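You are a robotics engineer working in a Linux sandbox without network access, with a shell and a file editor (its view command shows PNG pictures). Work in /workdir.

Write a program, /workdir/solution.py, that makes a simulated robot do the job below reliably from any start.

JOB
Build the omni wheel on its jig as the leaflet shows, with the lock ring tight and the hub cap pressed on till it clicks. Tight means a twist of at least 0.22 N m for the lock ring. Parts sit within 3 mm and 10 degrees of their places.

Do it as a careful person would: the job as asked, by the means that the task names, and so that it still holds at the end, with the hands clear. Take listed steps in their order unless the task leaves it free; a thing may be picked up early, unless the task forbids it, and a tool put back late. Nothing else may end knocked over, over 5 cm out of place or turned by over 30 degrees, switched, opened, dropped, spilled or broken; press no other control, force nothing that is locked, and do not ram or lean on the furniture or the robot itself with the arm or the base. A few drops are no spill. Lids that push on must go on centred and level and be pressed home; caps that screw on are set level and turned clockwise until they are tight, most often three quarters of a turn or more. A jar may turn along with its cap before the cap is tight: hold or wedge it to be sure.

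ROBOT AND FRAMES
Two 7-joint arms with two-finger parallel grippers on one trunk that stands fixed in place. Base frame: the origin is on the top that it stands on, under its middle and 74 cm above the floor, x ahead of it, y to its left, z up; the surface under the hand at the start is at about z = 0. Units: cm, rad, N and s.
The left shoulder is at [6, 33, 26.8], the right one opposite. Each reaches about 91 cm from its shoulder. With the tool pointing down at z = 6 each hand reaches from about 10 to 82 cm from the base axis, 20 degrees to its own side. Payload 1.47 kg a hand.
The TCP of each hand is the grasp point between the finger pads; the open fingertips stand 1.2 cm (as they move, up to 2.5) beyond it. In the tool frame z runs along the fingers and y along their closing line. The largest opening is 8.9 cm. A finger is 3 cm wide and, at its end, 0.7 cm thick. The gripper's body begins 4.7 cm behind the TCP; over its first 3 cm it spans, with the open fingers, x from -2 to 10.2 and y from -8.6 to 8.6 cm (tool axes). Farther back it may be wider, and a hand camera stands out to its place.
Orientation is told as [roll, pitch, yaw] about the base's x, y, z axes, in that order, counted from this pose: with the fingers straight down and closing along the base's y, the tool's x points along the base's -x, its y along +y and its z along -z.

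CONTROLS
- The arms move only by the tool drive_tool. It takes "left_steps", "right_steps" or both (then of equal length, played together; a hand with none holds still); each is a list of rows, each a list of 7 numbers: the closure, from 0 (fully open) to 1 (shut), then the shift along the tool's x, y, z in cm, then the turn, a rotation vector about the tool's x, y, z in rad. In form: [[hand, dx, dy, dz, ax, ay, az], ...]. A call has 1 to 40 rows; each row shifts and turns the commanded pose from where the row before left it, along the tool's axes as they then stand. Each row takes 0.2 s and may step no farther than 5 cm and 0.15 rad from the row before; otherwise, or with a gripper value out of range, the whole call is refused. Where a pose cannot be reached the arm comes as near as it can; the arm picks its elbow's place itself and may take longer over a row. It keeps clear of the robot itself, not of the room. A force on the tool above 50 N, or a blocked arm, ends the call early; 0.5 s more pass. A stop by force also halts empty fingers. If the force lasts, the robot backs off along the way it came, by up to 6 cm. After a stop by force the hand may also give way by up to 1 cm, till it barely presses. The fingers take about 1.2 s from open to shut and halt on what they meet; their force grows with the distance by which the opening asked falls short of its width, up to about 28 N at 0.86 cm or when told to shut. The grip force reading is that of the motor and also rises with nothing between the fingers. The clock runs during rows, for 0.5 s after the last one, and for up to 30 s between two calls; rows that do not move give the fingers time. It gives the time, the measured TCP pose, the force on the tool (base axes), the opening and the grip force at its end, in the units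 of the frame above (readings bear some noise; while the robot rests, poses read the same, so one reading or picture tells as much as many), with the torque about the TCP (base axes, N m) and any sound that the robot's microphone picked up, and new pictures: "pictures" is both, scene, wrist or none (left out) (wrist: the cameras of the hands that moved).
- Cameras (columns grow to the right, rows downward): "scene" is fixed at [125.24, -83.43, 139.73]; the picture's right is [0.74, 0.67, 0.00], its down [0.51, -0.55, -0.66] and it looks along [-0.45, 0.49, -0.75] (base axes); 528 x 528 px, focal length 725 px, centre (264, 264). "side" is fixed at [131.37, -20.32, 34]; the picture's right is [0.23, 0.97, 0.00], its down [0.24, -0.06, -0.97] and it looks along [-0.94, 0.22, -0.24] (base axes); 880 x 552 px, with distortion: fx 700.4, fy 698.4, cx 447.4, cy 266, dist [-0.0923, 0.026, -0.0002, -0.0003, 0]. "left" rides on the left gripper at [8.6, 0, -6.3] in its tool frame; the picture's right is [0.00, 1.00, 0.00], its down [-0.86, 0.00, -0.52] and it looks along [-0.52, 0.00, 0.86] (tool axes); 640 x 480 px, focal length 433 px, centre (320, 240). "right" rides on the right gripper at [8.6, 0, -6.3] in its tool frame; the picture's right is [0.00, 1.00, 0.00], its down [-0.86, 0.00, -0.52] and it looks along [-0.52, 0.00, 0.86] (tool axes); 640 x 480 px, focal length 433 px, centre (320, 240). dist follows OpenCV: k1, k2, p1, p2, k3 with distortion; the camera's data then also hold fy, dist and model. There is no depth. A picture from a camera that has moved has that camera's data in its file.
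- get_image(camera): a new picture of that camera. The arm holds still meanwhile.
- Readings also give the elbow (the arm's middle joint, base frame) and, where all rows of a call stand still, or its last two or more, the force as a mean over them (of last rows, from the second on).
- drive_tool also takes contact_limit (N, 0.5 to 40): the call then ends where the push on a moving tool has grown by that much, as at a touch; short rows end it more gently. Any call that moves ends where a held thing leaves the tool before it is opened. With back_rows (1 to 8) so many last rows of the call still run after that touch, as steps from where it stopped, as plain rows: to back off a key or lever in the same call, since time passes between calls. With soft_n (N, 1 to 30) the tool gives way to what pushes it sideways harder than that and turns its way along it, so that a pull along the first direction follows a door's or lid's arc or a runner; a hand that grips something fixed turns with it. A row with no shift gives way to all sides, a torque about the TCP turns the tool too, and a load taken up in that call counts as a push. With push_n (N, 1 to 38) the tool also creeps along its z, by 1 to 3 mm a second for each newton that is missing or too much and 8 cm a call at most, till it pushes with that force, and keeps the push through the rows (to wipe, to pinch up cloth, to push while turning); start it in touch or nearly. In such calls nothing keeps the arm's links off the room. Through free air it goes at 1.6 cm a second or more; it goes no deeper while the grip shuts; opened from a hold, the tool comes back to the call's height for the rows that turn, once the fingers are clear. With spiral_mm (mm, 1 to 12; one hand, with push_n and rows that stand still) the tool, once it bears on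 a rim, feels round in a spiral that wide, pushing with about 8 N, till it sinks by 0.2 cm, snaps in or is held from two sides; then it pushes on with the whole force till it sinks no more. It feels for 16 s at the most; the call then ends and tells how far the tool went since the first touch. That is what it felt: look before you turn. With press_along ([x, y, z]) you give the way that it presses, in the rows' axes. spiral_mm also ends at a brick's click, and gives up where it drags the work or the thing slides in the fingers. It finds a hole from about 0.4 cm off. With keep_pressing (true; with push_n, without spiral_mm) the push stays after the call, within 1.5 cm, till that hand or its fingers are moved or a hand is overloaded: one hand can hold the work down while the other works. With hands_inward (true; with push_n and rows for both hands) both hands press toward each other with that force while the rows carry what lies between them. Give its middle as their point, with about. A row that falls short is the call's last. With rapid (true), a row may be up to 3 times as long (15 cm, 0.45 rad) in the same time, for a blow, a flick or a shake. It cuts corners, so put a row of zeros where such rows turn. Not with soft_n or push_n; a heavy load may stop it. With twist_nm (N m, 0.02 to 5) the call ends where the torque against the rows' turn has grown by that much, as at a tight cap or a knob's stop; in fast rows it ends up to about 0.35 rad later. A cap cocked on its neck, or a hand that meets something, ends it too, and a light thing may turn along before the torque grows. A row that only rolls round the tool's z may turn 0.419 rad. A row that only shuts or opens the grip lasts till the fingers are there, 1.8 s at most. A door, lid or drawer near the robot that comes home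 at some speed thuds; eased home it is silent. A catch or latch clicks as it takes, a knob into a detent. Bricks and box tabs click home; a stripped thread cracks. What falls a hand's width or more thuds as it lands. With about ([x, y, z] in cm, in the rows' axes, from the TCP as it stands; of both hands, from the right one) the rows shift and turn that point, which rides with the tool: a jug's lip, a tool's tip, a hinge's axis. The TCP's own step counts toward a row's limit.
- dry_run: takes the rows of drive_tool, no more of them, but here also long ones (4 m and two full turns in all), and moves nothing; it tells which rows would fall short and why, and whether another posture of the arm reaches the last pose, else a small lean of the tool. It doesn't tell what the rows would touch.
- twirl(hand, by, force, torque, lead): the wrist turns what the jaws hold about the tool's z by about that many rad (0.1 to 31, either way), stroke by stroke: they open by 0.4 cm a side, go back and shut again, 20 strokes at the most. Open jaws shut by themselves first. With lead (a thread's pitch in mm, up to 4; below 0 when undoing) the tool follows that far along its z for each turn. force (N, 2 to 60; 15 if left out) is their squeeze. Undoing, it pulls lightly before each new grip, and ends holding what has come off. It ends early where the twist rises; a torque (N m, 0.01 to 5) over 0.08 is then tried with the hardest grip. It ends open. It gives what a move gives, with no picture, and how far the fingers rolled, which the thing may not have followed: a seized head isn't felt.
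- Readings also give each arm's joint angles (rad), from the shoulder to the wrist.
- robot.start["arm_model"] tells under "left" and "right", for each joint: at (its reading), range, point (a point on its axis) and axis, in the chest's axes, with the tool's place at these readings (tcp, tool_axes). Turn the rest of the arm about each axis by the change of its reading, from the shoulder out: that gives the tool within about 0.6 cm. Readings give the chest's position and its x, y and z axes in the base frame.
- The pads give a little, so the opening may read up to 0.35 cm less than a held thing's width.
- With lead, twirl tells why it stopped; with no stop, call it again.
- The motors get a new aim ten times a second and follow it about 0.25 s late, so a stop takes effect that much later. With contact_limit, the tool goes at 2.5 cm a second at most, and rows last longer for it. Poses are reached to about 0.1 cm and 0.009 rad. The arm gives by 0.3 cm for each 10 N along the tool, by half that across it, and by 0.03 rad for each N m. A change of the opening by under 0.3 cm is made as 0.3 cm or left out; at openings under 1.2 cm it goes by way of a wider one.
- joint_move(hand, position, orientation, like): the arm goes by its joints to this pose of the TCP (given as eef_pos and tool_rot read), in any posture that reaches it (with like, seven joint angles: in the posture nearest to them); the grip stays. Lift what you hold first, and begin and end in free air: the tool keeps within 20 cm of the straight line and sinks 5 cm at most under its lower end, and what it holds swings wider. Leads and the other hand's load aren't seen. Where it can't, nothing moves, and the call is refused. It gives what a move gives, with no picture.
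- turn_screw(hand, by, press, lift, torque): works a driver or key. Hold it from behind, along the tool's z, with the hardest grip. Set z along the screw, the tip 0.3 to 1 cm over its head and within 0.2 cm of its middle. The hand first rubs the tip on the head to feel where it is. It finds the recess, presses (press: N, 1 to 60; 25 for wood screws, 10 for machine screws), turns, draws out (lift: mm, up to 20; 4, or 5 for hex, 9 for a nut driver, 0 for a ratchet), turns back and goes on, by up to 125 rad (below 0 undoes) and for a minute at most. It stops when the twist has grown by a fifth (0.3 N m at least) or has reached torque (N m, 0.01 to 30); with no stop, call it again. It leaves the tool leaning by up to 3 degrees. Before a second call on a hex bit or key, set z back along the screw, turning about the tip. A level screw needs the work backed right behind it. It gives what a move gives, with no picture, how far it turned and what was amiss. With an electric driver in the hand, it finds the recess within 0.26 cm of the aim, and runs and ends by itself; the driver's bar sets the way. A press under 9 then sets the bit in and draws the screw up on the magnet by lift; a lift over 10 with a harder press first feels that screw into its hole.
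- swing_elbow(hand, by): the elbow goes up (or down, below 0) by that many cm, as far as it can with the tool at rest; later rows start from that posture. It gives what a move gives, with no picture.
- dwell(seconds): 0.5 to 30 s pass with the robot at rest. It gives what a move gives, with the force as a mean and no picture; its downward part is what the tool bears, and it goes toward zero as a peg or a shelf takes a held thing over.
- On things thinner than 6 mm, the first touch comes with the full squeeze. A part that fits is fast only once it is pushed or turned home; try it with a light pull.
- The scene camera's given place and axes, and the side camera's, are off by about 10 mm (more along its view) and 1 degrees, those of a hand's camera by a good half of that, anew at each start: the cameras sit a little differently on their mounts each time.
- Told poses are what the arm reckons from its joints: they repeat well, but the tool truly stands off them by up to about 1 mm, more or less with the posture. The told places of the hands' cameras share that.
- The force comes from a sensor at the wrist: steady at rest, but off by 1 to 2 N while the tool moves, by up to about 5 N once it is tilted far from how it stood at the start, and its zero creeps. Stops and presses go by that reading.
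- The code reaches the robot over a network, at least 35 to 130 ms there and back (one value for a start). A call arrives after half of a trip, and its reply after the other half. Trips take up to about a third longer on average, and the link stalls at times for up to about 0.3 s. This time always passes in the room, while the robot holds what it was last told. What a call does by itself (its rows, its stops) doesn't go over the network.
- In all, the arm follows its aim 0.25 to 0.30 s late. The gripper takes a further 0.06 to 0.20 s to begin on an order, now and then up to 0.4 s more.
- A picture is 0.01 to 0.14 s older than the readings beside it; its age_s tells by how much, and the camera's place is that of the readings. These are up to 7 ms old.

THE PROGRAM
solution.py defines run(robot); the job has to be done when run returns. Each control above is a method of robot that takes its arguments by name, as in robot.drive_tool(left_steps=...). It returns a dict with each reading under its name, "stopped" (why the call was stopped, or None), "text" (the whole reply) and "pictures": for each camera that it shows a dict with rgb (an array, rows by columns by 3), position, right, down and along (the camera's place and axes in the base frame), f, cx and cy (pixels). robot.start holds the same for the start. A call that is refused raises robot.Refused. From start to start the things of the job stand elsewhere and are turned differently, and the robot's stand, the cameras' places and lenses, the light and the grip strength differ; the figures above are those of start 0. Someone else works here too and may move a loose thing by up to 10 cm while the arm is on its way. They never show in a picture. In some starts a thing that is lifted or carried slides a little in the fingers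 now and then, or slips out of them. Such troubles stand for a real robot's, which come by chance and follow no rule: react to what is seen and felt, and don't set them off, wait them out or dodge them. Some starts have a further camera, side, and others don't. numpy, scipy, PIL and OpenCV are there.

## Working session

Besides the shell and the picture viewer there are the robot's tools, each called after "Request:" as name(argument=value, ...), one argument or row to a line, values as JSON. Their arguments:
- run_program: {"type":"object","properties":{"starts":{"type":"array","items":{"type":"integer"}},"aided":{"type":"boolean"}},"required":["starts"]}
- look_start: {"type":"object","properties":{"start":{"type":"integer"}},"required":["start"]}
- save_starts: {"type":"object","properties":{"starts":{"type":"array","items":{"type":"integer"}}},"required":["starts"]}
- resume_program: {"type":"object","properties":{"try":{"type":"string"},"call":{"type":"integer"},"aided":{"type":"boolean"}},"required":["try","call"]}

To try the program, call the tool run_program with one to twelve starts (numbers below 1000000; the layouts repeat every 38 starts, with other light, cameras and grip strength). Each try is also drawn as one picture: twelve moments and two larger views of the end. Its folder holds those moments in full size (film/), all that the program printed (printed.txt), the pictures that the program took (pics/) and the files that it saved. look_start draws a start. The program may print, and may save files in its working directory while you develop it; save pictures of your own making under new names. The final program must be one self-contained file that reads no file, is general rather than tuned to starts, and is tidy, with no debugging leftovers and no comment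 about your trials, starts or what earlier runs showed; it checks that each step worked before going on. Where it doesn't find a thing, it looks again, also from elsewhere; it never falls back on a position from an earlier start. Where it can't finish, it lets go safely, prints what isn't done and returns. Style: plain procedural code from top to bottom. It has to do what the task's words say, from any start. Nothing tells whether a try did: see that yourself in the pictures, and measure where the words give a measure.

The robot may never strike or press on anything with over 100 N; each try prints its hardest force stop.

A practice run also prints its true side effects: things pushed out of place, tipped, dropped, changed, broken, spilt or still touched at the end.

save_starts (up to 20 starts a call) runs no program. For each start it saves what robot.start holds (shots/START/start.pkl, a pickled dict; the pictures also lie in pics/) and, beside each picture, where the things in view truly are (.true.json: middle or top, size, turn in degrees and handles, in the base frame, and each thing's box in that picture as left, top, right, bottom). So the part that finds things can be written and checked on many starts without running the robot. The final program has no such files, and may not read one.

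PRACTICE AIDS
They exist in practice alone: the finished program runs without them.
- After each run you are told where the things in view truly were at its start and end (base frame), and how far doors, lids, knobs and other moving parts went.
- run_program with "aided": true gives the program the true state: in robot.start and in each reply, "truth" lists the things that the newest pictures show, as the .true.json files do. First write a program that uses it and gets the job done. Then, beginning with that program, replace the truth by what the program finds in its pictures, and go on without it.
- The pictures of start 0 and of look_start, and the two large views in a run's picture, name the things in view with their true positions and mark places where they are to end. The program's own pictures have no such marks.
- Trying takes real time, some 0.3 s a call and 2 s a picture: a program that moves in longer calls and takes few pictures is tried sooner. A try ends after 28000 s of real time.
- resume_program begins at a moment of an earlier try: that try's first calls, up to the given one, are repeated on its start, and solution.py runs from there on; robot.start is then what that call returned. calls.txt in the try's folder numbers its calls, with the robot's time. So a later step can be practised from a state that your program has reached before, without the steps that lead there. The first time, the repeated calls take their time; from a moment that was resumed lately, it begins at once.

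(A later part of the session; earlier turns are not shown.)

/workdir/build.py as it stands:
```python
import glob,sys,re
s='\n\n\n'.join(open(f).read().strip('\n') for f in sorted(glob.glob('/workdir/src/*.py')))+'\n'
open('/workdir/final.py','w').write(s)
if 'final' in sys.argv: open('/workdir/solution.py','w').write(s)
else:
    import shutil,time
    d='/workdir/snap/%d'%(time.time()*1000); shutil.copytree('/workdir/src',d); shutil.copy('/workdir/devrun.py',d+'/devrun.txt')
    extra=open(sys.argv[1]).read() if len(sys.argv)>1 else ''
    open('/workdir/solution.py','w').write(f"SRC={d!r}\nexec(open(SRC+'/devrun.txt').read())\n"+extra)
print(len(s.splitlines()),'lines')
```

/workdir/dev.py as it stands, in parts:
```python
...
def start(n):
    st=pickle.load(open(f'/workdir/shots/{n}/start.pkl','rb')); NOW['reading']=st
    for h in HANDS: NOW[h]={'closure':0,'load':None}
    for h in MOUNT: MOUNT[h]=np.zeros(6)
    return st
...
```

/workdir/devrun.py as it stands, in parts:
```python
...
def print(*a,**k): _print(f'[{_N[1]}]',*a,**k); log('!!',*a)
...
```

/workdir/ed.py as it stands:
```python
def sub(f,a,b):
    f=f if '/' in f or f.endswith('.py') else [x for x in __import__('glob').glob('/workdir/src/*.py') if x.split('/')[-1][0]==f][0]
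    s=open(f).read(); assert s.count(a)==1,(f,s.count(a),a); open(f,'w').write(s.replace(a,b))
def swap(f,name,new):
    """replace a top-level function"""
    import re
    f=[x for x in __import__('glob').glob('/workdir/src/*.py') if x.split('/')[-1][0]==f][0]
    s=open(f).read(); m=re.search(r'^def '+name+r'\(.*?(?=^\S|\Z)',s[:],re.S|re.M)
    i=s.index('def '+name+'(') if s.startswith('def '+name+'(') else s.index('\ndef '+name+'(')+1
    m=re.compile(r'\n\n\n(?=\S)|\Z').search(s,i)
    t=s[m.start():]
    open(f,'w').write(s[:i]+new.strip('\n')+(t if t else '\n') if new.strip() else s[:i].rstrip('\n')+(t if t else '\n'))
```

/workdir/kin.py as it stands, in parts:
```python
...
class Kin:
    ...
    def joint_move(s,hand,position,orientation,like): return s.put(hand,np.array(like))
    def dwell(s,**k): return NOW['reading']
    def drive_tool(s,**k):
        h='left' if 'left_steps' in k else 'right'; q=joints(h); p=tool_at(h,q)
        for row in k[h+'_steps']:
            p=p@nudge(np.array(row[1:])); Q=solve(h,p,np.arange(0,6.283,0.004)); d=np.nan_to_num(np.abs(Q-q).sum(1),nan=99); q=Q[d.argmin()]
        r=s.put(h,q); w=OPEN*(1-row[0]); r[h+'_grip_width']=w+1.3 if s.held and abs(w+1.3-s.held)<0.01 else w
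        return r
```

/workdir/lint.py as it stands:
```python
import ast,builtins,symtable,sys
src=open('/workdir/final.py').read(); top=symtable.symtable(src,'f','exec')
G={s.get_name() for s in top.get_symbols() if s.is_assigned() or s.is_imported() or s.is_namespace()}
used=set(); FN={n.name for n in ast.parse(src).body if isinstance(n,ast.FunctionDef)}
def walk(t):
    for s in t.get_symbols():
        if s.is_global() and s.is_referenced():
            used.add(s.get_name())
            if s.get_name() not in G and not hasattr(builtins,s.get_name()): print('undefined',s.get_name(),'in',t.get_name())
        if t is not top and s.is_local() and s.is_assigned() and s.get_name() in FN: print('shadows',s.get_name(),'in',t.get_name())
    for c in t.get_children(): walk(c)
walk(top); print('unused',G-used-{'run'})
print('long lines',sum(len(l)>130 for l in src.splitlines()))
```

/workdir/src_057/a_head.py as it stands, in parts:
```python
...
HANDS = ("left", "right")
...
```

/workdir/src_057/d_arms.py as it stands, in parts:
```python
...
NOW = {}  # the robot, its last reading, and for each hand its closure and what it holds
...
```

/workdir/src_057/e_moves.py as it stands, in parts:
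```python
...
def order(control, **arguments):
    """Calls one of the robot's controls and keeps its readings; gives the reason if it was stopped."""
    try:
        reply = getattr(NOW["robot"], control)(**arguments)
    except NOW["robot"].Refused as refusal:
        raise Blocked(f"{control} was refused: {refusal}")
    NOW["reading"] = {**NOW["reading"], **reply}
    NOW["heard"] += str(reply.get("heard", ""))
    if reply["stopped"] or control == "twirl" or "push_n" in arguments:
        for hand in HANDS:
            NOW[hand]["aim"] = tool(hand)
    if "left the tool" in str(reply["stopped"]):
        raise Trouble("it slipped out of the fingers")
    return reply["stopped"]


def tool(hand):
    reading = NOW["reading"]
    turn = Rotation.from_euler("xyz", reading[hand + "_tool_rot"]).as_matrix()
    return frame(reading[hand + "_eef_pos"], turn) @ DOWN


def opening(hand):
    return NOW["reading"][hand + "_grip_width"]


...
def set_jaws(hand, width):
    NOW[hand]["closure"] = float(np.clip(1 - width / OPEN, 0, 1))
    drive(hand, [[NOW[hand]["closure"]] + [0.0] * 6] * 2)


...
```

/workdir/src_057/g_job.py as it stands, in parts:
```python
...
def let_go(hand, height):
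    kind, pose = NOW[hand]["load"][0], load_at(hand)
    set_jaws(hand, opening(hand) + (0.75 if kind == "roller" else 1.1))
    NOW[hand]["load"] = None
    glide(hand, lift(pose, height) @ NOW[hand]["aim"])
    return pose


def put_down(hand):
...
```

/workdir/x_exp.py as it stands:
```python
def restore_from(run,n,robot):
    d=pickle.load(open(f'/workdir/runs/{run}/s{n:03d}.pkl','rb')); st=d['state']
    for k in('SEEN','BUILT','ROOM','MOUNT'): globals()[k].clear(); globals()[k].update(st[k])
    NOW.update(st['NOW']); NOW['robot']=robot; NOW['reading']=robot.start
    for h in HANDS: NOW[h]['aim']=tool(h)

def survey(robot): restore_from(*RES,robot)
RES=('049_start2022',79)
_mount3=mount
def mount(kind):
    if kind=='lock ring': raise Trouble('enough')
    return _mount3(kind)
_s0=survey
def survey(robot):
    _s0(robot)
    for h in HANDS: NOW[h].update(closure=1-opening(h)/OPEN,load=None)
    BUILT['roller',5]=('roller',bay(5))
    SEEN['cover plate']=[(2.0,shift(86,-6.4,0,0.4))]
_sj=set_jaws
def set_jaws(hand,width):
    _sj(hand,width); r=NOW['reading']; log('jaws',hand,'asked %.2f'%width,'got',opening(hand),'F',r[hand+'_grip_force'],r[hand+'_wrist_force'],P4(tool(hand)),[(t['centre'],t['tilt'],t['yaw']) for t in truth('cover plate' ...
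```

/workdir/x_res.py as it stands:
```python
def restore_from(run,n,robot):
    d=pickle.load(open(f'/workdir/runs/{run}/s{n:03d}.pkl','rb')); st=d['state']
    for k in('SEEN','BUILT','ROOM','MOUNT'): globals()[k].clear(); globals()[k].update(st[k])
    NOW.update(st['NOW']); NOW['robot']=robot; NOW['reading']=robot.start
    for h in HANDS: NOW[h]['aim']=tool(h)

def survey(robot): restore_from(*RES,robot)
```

```bash
cd /workdir; tail -50 runs/058_start2070/calls.txt; cat runs/058_start2070/printed.txt; ls runs/058_start2070/pics | tail -20; cat res.sh; cat devrun.py
```

```text
374 561.3 s drive_tool
375 562.4 s dwell
376 562.4 s get_image
377 563.3 s drive_tool
378 565.7 s drive_tool
379 567.7 s drive_tool
380 568.7 s dwell
381 568.7 s get_image
382 570.2 s drive_tool
383 572.2 s joint_move
384 573.3 s dwell
385 573.3 s get_image
386 576.2 s drive_tool
387 577.2 s dwell
388 577.3 s get_image
389 578.1 s drive_tool
390 579.5 s drive_tool
391 580.9 s drive_tool
392 582.1 s drive_tool
393 584.5 s joint_move
394 586.3 s drive_tool
395 587.3 s dwell
396 587.4 s get_image
397 590.4 s joint_move
398 591.4 s dwell
399 591.5 s get_image
400 594.5 s joint_move
401 595.5 s dwell
402 595.5 s get_image
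403 597.9 s drive_tool
404 599.5 s joint_move
405 601.0 s joint_move
406 602.3 s joint_move
407 603.3 s dwell
408 603.4 s get_image
409 605.2 s joint_move
410 606.2 s drive_tool
411 607.2 s dwell
412 607.3 s get_image
413 608.3 s drive_tool
414 610.7 s drive_tool
415 612.3 s drive_tool
416 613.3 s dwell
417 613.4 s get_image
418 614.9 s drive_tool
419 616.5 s joint_move
420 618.4 s joint_move
421 621.0 s dwell
422 621.5 s joint_move
423 622.5 s drive_tool
grooved plate: it slipped out of the fingers
cover plate: it slipped out of the fingers
Stopped: it slipped out of the fingers.
Not put on: cover plate, lock ring, hub cap.
416_right.json
416_right.png
421_right.json
421_right.png
425_right.json
425_right.png
428_right.json
428_right.png
437_right.json
437_right.png
440_right.json
440_right.png
443_right.json
443_right.png
449_right.json
449_right.png
453_right.json
453_right.png
459_right.json
459_right.png
#!/bin/bash
# res.sh run shot stopkind [extra]
cd /workdir
(cat x_res.py; echo "RES=('$1',$2)
_mount3=mount
def mount(kind):
    if kind=='$3': raise Trouble('enough')
    return _mount3(kind)"; [ -n "$4" ] && cat $4) > x_exp.py; python3 build.py x_exp.py
python3 -c "import pickle; print('call',pickle.load(open('/workdir/runs/$1/s%03d.pkl'%$2,'rb'))['call'])"
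import glob,pickle,json,sys,traceback,time as _time
for _f in sorted(glob.glob(globals().get('SRC','/workdir/src')+'/*.py')): exec(compile(open(_f).read(),_f,'exec'))
np.set_printoptions(precision=2,suppress=True,linewidth=170)
_JM=[]; _N=[0,0]; _T0=_time.time()
def V(p): return between(np.eye(4),p)
def P4(p): return '(%.2f %.2f %.2f y%.1f t%.1f)'%(*p[:3,3],np.degrees(heading(p)),np.degrees(np.arccos(np.clip(abs(p[2,2]),0,1))))
_LOG=open('log.txt','w')
def log(*a): _print(f'[{_N[1]} t={NOW["reading"]["clock"]:.0f} r={_time.time()-_T0:.0f}]',*a,flush=True,file=_LOG)
_print=print
def print(*a,**k): _print(f'[{_N[1]}]',*a,**k); log('!!',*a)
_look=look; _order=order; _fit=fit
def look(name):
    s=_look(name); _N[0]+=1; s['n']=_N[0]
    d={k:v for k,v in s.items() if k not in('rgb','depth')}
    d['rgb']=cv2.imencode('.png',s['rgb'])[1]; d['hid']=cv2.imencode('.png',s['depth'])[1]
    d['reading']={k:v for k,v in NOW['reading'].items() if k!='pictures'}; d['mount']=MOUNT[s['name']].copy(); d['call']=_N[1]
    d['state']=dict(SEEN=SEEN,BUILT=BUILT,ROOM=ROOM,MOUNT=MOUNT,NOW={k:v for k,v in NOW.items() if k not in('robot','reading')})
    pickle.dump(d,open(f's{_N[0]:03d}.pkl','wb')); return s
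def order(control,**a):
    _N[1]+=1
    if control=='joint_move':
        h=a['hand']; rec=dict(n=_N[1],hand=h,q0=joints(h),q1=np.array(a['like']),other=joints(OTHER[h]),w=opening(h),load=NOW[h]['load'],room=dict(ROOM),ok=True); _JM.append(rec)
    try: return _order(control,**a)
    except Trouble as e:
        if 'refused' in str(e):
            _N[1]-=1
            if control=='joint_move': rec['ok']=False; log('refused',h,rec['q0'],rec['q1'],rec['other'])
        raise
    finally:
        r=NOW['reading']
        if control!='get_image':
            t=[l for l in r['text'].split('chest axes')[-1].split('\n')[1:]+r['text'].split('right_elbow')[-1].split('chest position')[0].split('\n')[1:] if l and 'joints allow' not in l and 'stops so far' not in l]
            h=a.get('hand') or ('left' if 'left_steps' in a else 'right')
            if t or 'push_n' in a: log('   ',control,{k:v for k,v in a.items() if k in('push_n','twist_nm','spiral_mm','contact_limit')},P4(tool(h)),'F',r[h+'_wrist_force'],'T',r[h+'_ft_torque'],' | '.join(t).replace('the force on the tool changed by as much as was asked','touch').split('; the commanded')[0][:200])
def truth(name): return [t for t in NOW['reading'].get('truth',[]) if t['name']=={'hub':'wheel hub'}.get(name,name)]
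def fit(shots,kind,pose,slack,*a,**k):
    p,sh=_fit(shots,kind,pose,slack,*a,**k); T=truth(kind); o=''
    if T:
        t=min(T,key=lambda t:np.hypot(t['centre'][0]-p[0,3],t['centre'][1]-p[1,3])); z=t['centre'][2] if kind=='roller' else t['foot_top_z'][0]
        o='  err %.2f %.2f %.2f'%(p[0,3]-t['centre'][0],p[1,3]-t['centre'][1],p[2,3]-z)+(' yaw %.0f'%np.degrees(wrap(heading(p)-np.radians(t['yaw']),PERIOD[kind]/(1+(kind=='roller')))) if PERIOD[kind] else '')+(' tilt %s'%t['tilt'] if t['tilt'] not in(0,90) else '')
    if sys._getframe(1).f_code.co_name not in('polish','<genexpr>','seen_in_hand'): log('  fit',sys._getframe(1).f_code.co_name,kind,[s.get('n') for s in shots],P4(p),'%.2f'%sh,o,MOUNT[shots[0]['name']]*[1,1,1,57,57,57] if k.get('mount') else '')
    return p,sh
def _wrap(name,show):
    f=globals()[name]
    def g(*a,**k):
        r=f(*a,**k); log(name,show(r,*a)); return r
    globals()[name]=g
_wrap('plan_grip',lambda r,kind,pose,*a:f'{kind} {P4(pose)} {r[0]} lean {upright_lean(np.linalg.inv(r[1])):.2f} direct {r[4]} q {r[3][-1]}')
def TR(kind,p):
    m=apply(p,middle_of(kind)); T=sorted(truth(kind),key=lambda t:np.linalg.norm(m-t['centre']))
    return f"mid {m} tilt {np.degrees(np.arccos(np.clip(p[2,2],-1,1))):.0f} truth {[(t['centre'],t['tilt']) for t in T[:1]]}"
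_wrap('hunt',lambda r,s,v,k,*a:f'{k} {r[0]:.2f} {TR(k,r[1])}')
_wrap('polish',lambda r,s,k,*a:f'{k} {[x["n"] for x in s]} {r[1]:.2f} {TR(k,r[0])}')
_wrap('examine',lambda r,k,*a:f'{k} {TR(k,r)}')
_wrap('let_go',lambda r,h,*a:f'{P4(r)} up {r[2,2]:.2f} tool {P4(tool(h))}')
_wrap('fit_round',lambda r,s,k,*a:f'{k} {[x["n"] for x in s]} {P4(r[0])} {r[1]:.2f} {TR(k,r[0])} {[t["yaw"] for t in truth(k)][:1]}')
_wrap('seen_in_hand',lambda r,h,s,*a:f'{r[1]:.2f} {a}')
_wrap('fence',lambda r,p,d:f'{P4(p)} {d}')
_wrap('check_load',lambda r,h,s:f'{between(NOW[h]["gripped"][0],NOW[h]["load"][1])} w {opening(h)}')
_wrap('bring',lambda r,h:f'{P4(r)} part {P4(tool(h)@NOW[h]["load"][1])} q {joints(h)}')
_wrap('mount',lambda r,k:f'=========== {k} done')
_wrap('judge',lambda r,s,n,k,seat:f'{n} {r[1]} {None if r[0] is None else between(seat,r[0])}')
_run=run
def run(robot):
    try: _run(robot)
    except Exception: traceback.print_exc(file=sys.stdout)
    log('end'); pickle.dump(_JM,open('jm.pkl','wb'))
```

View /workdir/runs/058_start2070/film.png

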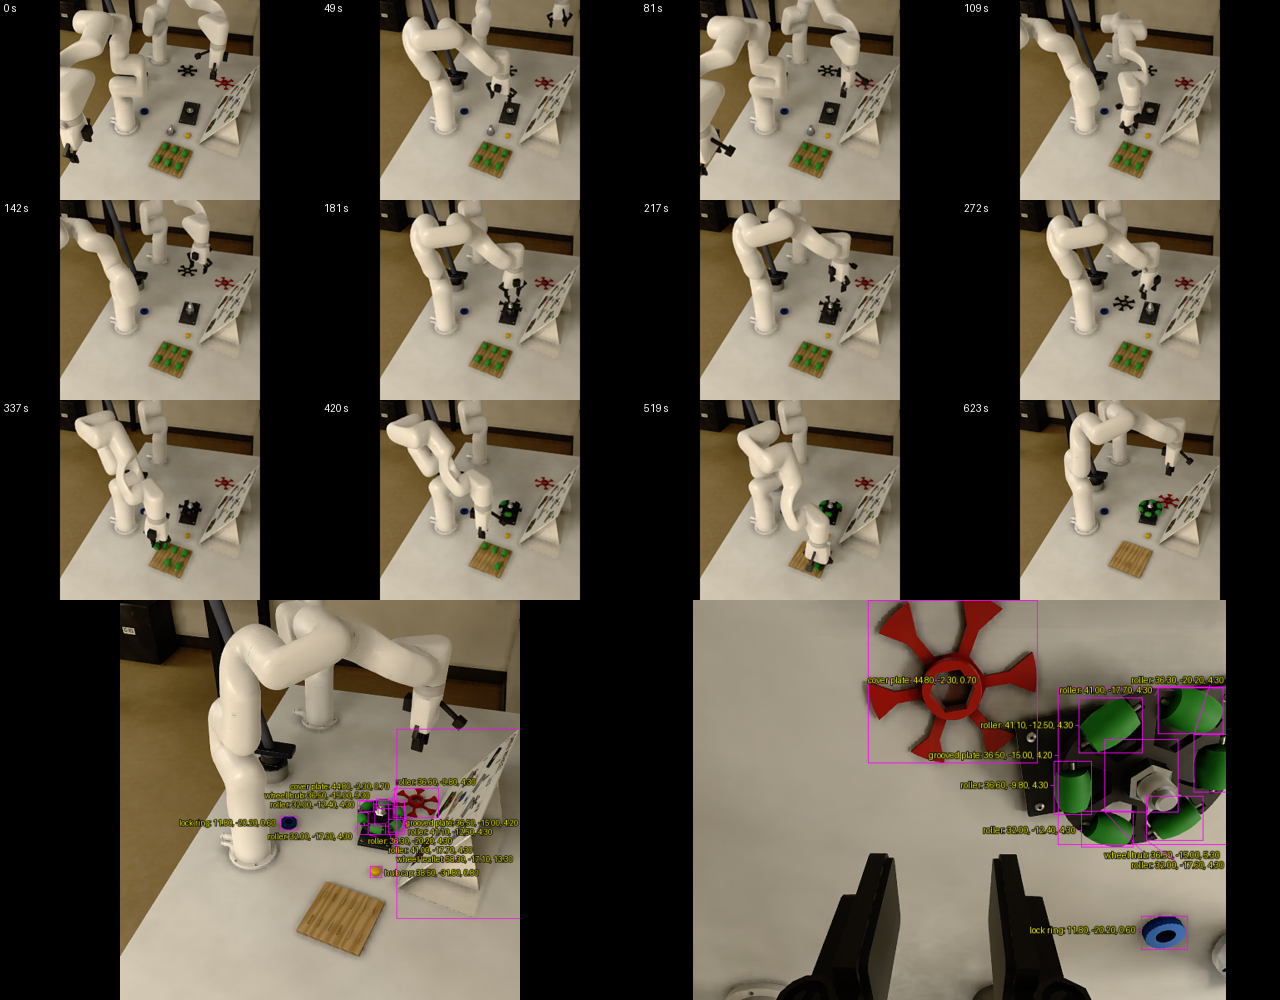

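```bash
cd /workdir; cat > solution.py <<'EOF'
def run(robot):
    print(robot.start["text"])
    print(robot.start.get("stopped"))
    c = 1 - (4.28 - 1.3) / 8.88
    r = robot.drive_tool(left_steps=[[0.0, 0, 0, 0, 0, 0, 0]] * 2)
    print(r["text"])
    r = robot.drive_tool(left_steps=[[0.0, 0, 0, -1, 0, 0, 0]] * 2)
    print(r["text"])
EOF
```

```text
(no output)
```

Request:
resume_program(
  try="058_start2070",
  call=422,
  aided=false,
)

```text
start 2070: the program ran to its end; ended at 624 s after 2 calls; force stops 0; side effects: none; picture: runs/059_start2070/film.png
truly, at the start (base frame, cm): wheel hub middle [29.8, -31.7, 2.8], turned -124.0 degrees; grooved plate middle [27.4, 24.7, 0.5], turned 166.0 degrees; cover plate middle [52.5, 17.4, 0.7], turned -166.0 degrees; roller middle [29.6, -42.9, 2.4], turned 170.0 degrees; roller middle [28.1, -50.7, 2.4], turned -10.0 degrees; roller middle [34.5, -43.7, 2.4], turned 170.0 degrees; roller middle [33.0, -51.6, 2.4], turned -10.0 degrees; roller middle [39.4, -44.6, 2.4], turned 170.0 degrees; roller middle [38.1, -52.5, 2.4], turned 170.0 degrees; lock ring middle [11.8, -20.2, 0.6], turned -77.0 degrees; hub cap middle [38.5, -31.8, 0.8], turned 37.0 degrees; wheel leaflet middle [58.3, -17.1, 13.3], turned -102.0 degrees
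truly, at the end (base frame, cm): wheel hub middle [36.5, -15.0, 5.3], turned -91.0 degrees; grooved plate middle [36.5, -15.0, 4.2], turned 149.0 degrees; cover plate middle [44.8, -2.3, 0.7], turned -122.0 degrees; roller middle [41.1, -12.5, 4.3], turned -151.0 degrees; roller middle [32.0, -12.4, 4.3], turned 149.0 degrees; roller middle [32.0, -17.6, 4.3], turned -151.0 degrees; roller middle [36.3, -20.2, 4.3], turned 89.0 degrees; roller middle [41.0, -17.7, 4.3], turned 149.0 degrees; roller middle [36.6, -9.8, 4.3], turned -91.0 degrees; lock ring middle [11.8, -20.2, 0.6], turned -77.0 degrees; hub cap middle [38.5, -31.8, 0.8], turned 37.0 degrees; wheel leaflet middle [58.3, -17.1, 13.3], turned -102.0 degrees
clock: 621.5
left_eef_pos: [13.7, 21.11, 62.78]
left_tool_rot: [0.0, 0.0, -2.543]
left_wrist_force: [-0.1, -0.2, 0.1]
left_ft_torque: [0.02, -0.03, 0.01]
left_grip_width: 8.19
left_grip_force: 0.1
left_joint angles: [0.908, -0.449, 0.03, 1.096, 0.021, 2.492, 1.548]
left_elbow: [1.01, 39.22, 55.49]
right_eef_pos: [43.72, -1.93, 17.9]
right_tool_rot: [0.004, -0.024, 2.919]
right_wrist_force: [-0.1, -0.5, -0.1]
right_ft_torque: [0.08, -0.04, 0.02]
right_grip_width: 3.01
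right_grip_force: 0.1
right_joint angles: [0.712, 0.127, -0.031, 2.03, 0.024, 1.004, 0.892]
right_elbow: [12.92, -27.31, 55.2]
chest position: [0.0, 0.0, 26.79]
chest axes: [[1.0, 0.0, 0.0], [0.0, 1.0, 0.0], [0.0, 0.0, 1.0]]
stopped (right hand): the held thing left the tool; the commanded pose is now the measured one
stopped (right hand): the held thing left the tool; the commanded pose is now the measured one
clock: 622.7
left_eef_pos: [13.69, 21.11, 62.78]
left_tool_rot: [0.0, 0.0, -2.543]
left_wrist_force: [-0.2, -0.2, 0.0]
left_mean force: [-0.16, -0.18, 0.1]
left_ft_torque: [0.02, -0.02, 0.01]
left_grip_width: 8.89
left_grip_force: 0.0
left_joint angles: [0.908, -0.449, 0.03, 1.098, 0.021, 2.492, 1.548]
left_elbow: [1.01, 39.22, 55.49]
right_eef_pos: [43.72, -1.94, 17.9]
right_tool_rot: [0.004, -0.024, 2.917]
right_wrist_force: [0.1, -0.3, -0.1]
right_mean force: [-0.03, -0.5, 0.0]
right_ft_torque: [0.04, -0.01, 0.02]
right_grip_width: 3.01
right_grip_force: 0.1
right_joint angles: [0.712, 0.127, -0.031, 2.03, 0.024, 1.004, 0.892]
right_elbow: [12.79, -27.31, 55.2]
left joints allow a turn about the tool's z of: [5.585, -2.443]
chest position: [0.0, 0.0, 26.79]
chest axes: [[1.0, 0.0, 0.0], [0.0, 1.0, 0.0], [0.0, 0.0, 1.0]]
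clock: 623.7
left_eef_pos: [13.7, 21.13, 64.77]
left_tool_rot: [0.001, 0.0, -2.543]
left_wrist_force: [-0.2, -0.1, 0.0]
left_ft_torque: [0.0, -0.03, 0.01]
left_grip_width: 8.89
left_grip_force: 0.1
left_joint angles: [0.899, -0.339, 0.037, 0.888, 0.023, 2.592, 1.552]
left_elbow: [2.9, 36.59, 56.19]
right_eef_pos: [43.72, -1.94, 17.9]
right_tool_rot: [0.004, -0.024, 2.919]
right_wrist_force: [0.0, -0.6, 0.0]
right_ft_torque: [0.07, -0.03, 0.02]
right_grip_width: 3.01
right_grip_force: 0.1
right_joint angles: [0.712, 0.127, -0.031, 2.03, 0.024, 1.004, 0.892]
right_elbow: [12.89, -27.29, 55.22]
left joints allow a turn about the tool's z of: [5.236, -2.094]
chest position: [0.0, 0.0, 26.79]
chest axes: [[1.0, 0.0, 0.0], [0.0, 1.0, 0.0], [0.0, 0.0, 1.0]]
```

```bash
cd /workdir; PYTHONPATH=. python3 - <<'EOF'
from ed import *
sub('e','''    if "left the tool" in str(reply["stopped"]):
''','''    if "left the tool" in str(reply["stopped"]) and any(NOW[hand]["load"] for hand in HANDS):
''')
sub('g','''            NOW[hand]["load"] = None
            order("dwell", seconds=2)
        if tool(hand)[2, 3] < 11:
''','''            NOW[hand]["load"] = None
            set_jaws(hand, opening(hand) + 1)
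            order("dwell", seconds=2)
        if tool(hand)[2, 3] < 11:
''')
EOF
cat > solution.py <<'EOF'
def run(robot):
    print(robot.start["text"][-200:], robot.start["right_grip_width"], robot.start["right_grip_force"])
    c = 1 - (robot.start["right_grip_width"] + 1) / 8.88
    for r in (lambda: robot.drive_tool(right_steps=[[c, 0, 0, 0, 0, 0, 0]] * 2), lambda: robot.dwell(seconds=2),
              lambda: robot.joint_move(hand="right", position=[43, -4, 24], orientation=[0, 0, 2.9]),
              lambda: robot.drive_tool(right_steps=[[c, 0, 0, -1, 0, 0, 0]] * 2)):
        r = r()
        print(r["stopped"], r.get("heard"), r["right_grip_width"], r["right_eef_pos"])
EOF
```

```text
(no output)
```

Request:
resume_program(
  try="058_start2070",
  call=420,
  aided=false,
)

```text
start 2070: the program ran to its end; ended at 624 s after 4 calls; force stops 0; side effects: none; picture: runs/060_start2070/film.png
truly, at the start (base frame, cm): wheel hub middle [29.8, -31.7, 2.8], turned -124.0 degrees; grooved plate middle [27.4, 24.7, 0.5], turned 166.0 degrees; cover plate middle [52.5, 17.4, 0.7], turned -166.0 degrees; roller middle [29.6, -42.9, 2.4], turned 170.0 degrees; roller middle [28.1, -50.7, 2.4], turned -10.0 degrees; roller middle [34.5, -43.7, 2.4], turned 170.0 degrees; roller middle [33.0, -51.6, 2.4], turned -10.0 degrees; roller middle [39.4, -44.6, 2.4], turned 170.0 degrees; roller middle [38.1, -52.5, 2.4], turned 170.0 degrees; lock ring middle [11.8, -20.2, 0.6], turned -77.0 degrees; hub cap middle [38.5, -31.8, 0.8], turned 37.0 degrees; wheel leaflet middle [58.3, -17.1, 13.3], turned -102.0 degrees
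truly, at the end (base frame, cm): wheel hub middle [36.5, -15.0, 5.3], turned -91.0 degrees; grooved plate middle [36.5, -15.0, 4.2], turned 149.0 degrees; cover plate middle [44.8, -2.3, 0.7], turned -122.0 degrees; roller middle [41.1, -12.5, 4.3], turned -151.0 degrees; roller middle [32.0, -12.4, 4.3], turned 149.0 degrees; roller middle [32.0, -17.6, 4.3], turned -151.0 degrees; roller middle [36.3, -20.2, 4.3], turned 89.0 degrees; roller middle [41.0, -17.7, 4.3], turned 149.0 degrees; roller middle [36.6, -9.8, 4.3], turned -91.0 degrees; lock ring middle [11.8, -20.2, 0.6], turned -77.0 degrees; hub cap middle [38.5, -31.8, 0.8], turned 37.0 degrees; wheel leaflet middle [58.3, -17.1, 13.3], turned -102.0 degrees
t position: [0.0, 0.0, 26.79]
chest axes: [[1.0, 0.0, 0.0], [0.0, 1.0, 0.0], [0.0, 0.0, 1.0]]
heard: thud
stopped (right hand): the held thing left the tool; the commanded pose is now the measured one 3.01 0.1
None None 3.99 [43.72, -1.95, 17.89]
None None 3.99 [43.72, -1.95, 17.89]
None None 3.99 [42.99, -4.0, 24.07]
None None 3.99 [43.0, -4.06, 26.0]
```

```bash
cd /workdir; python3 wrapl.py -v; python3 lint.py; python3 build.py final; diff solution.py fallback_057.py
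```

```text
unused set()
long lines 0
1895 lines
824c824
<     if "left the tool" in str(reply["stopped"]) and any(NOW[hand]["load"] for hand in HANDS):
---
>     if "left the tool" in str(reply["stopped"]):
1825d1824
<             set_jaws(hand, opening(hand) + 1)
```

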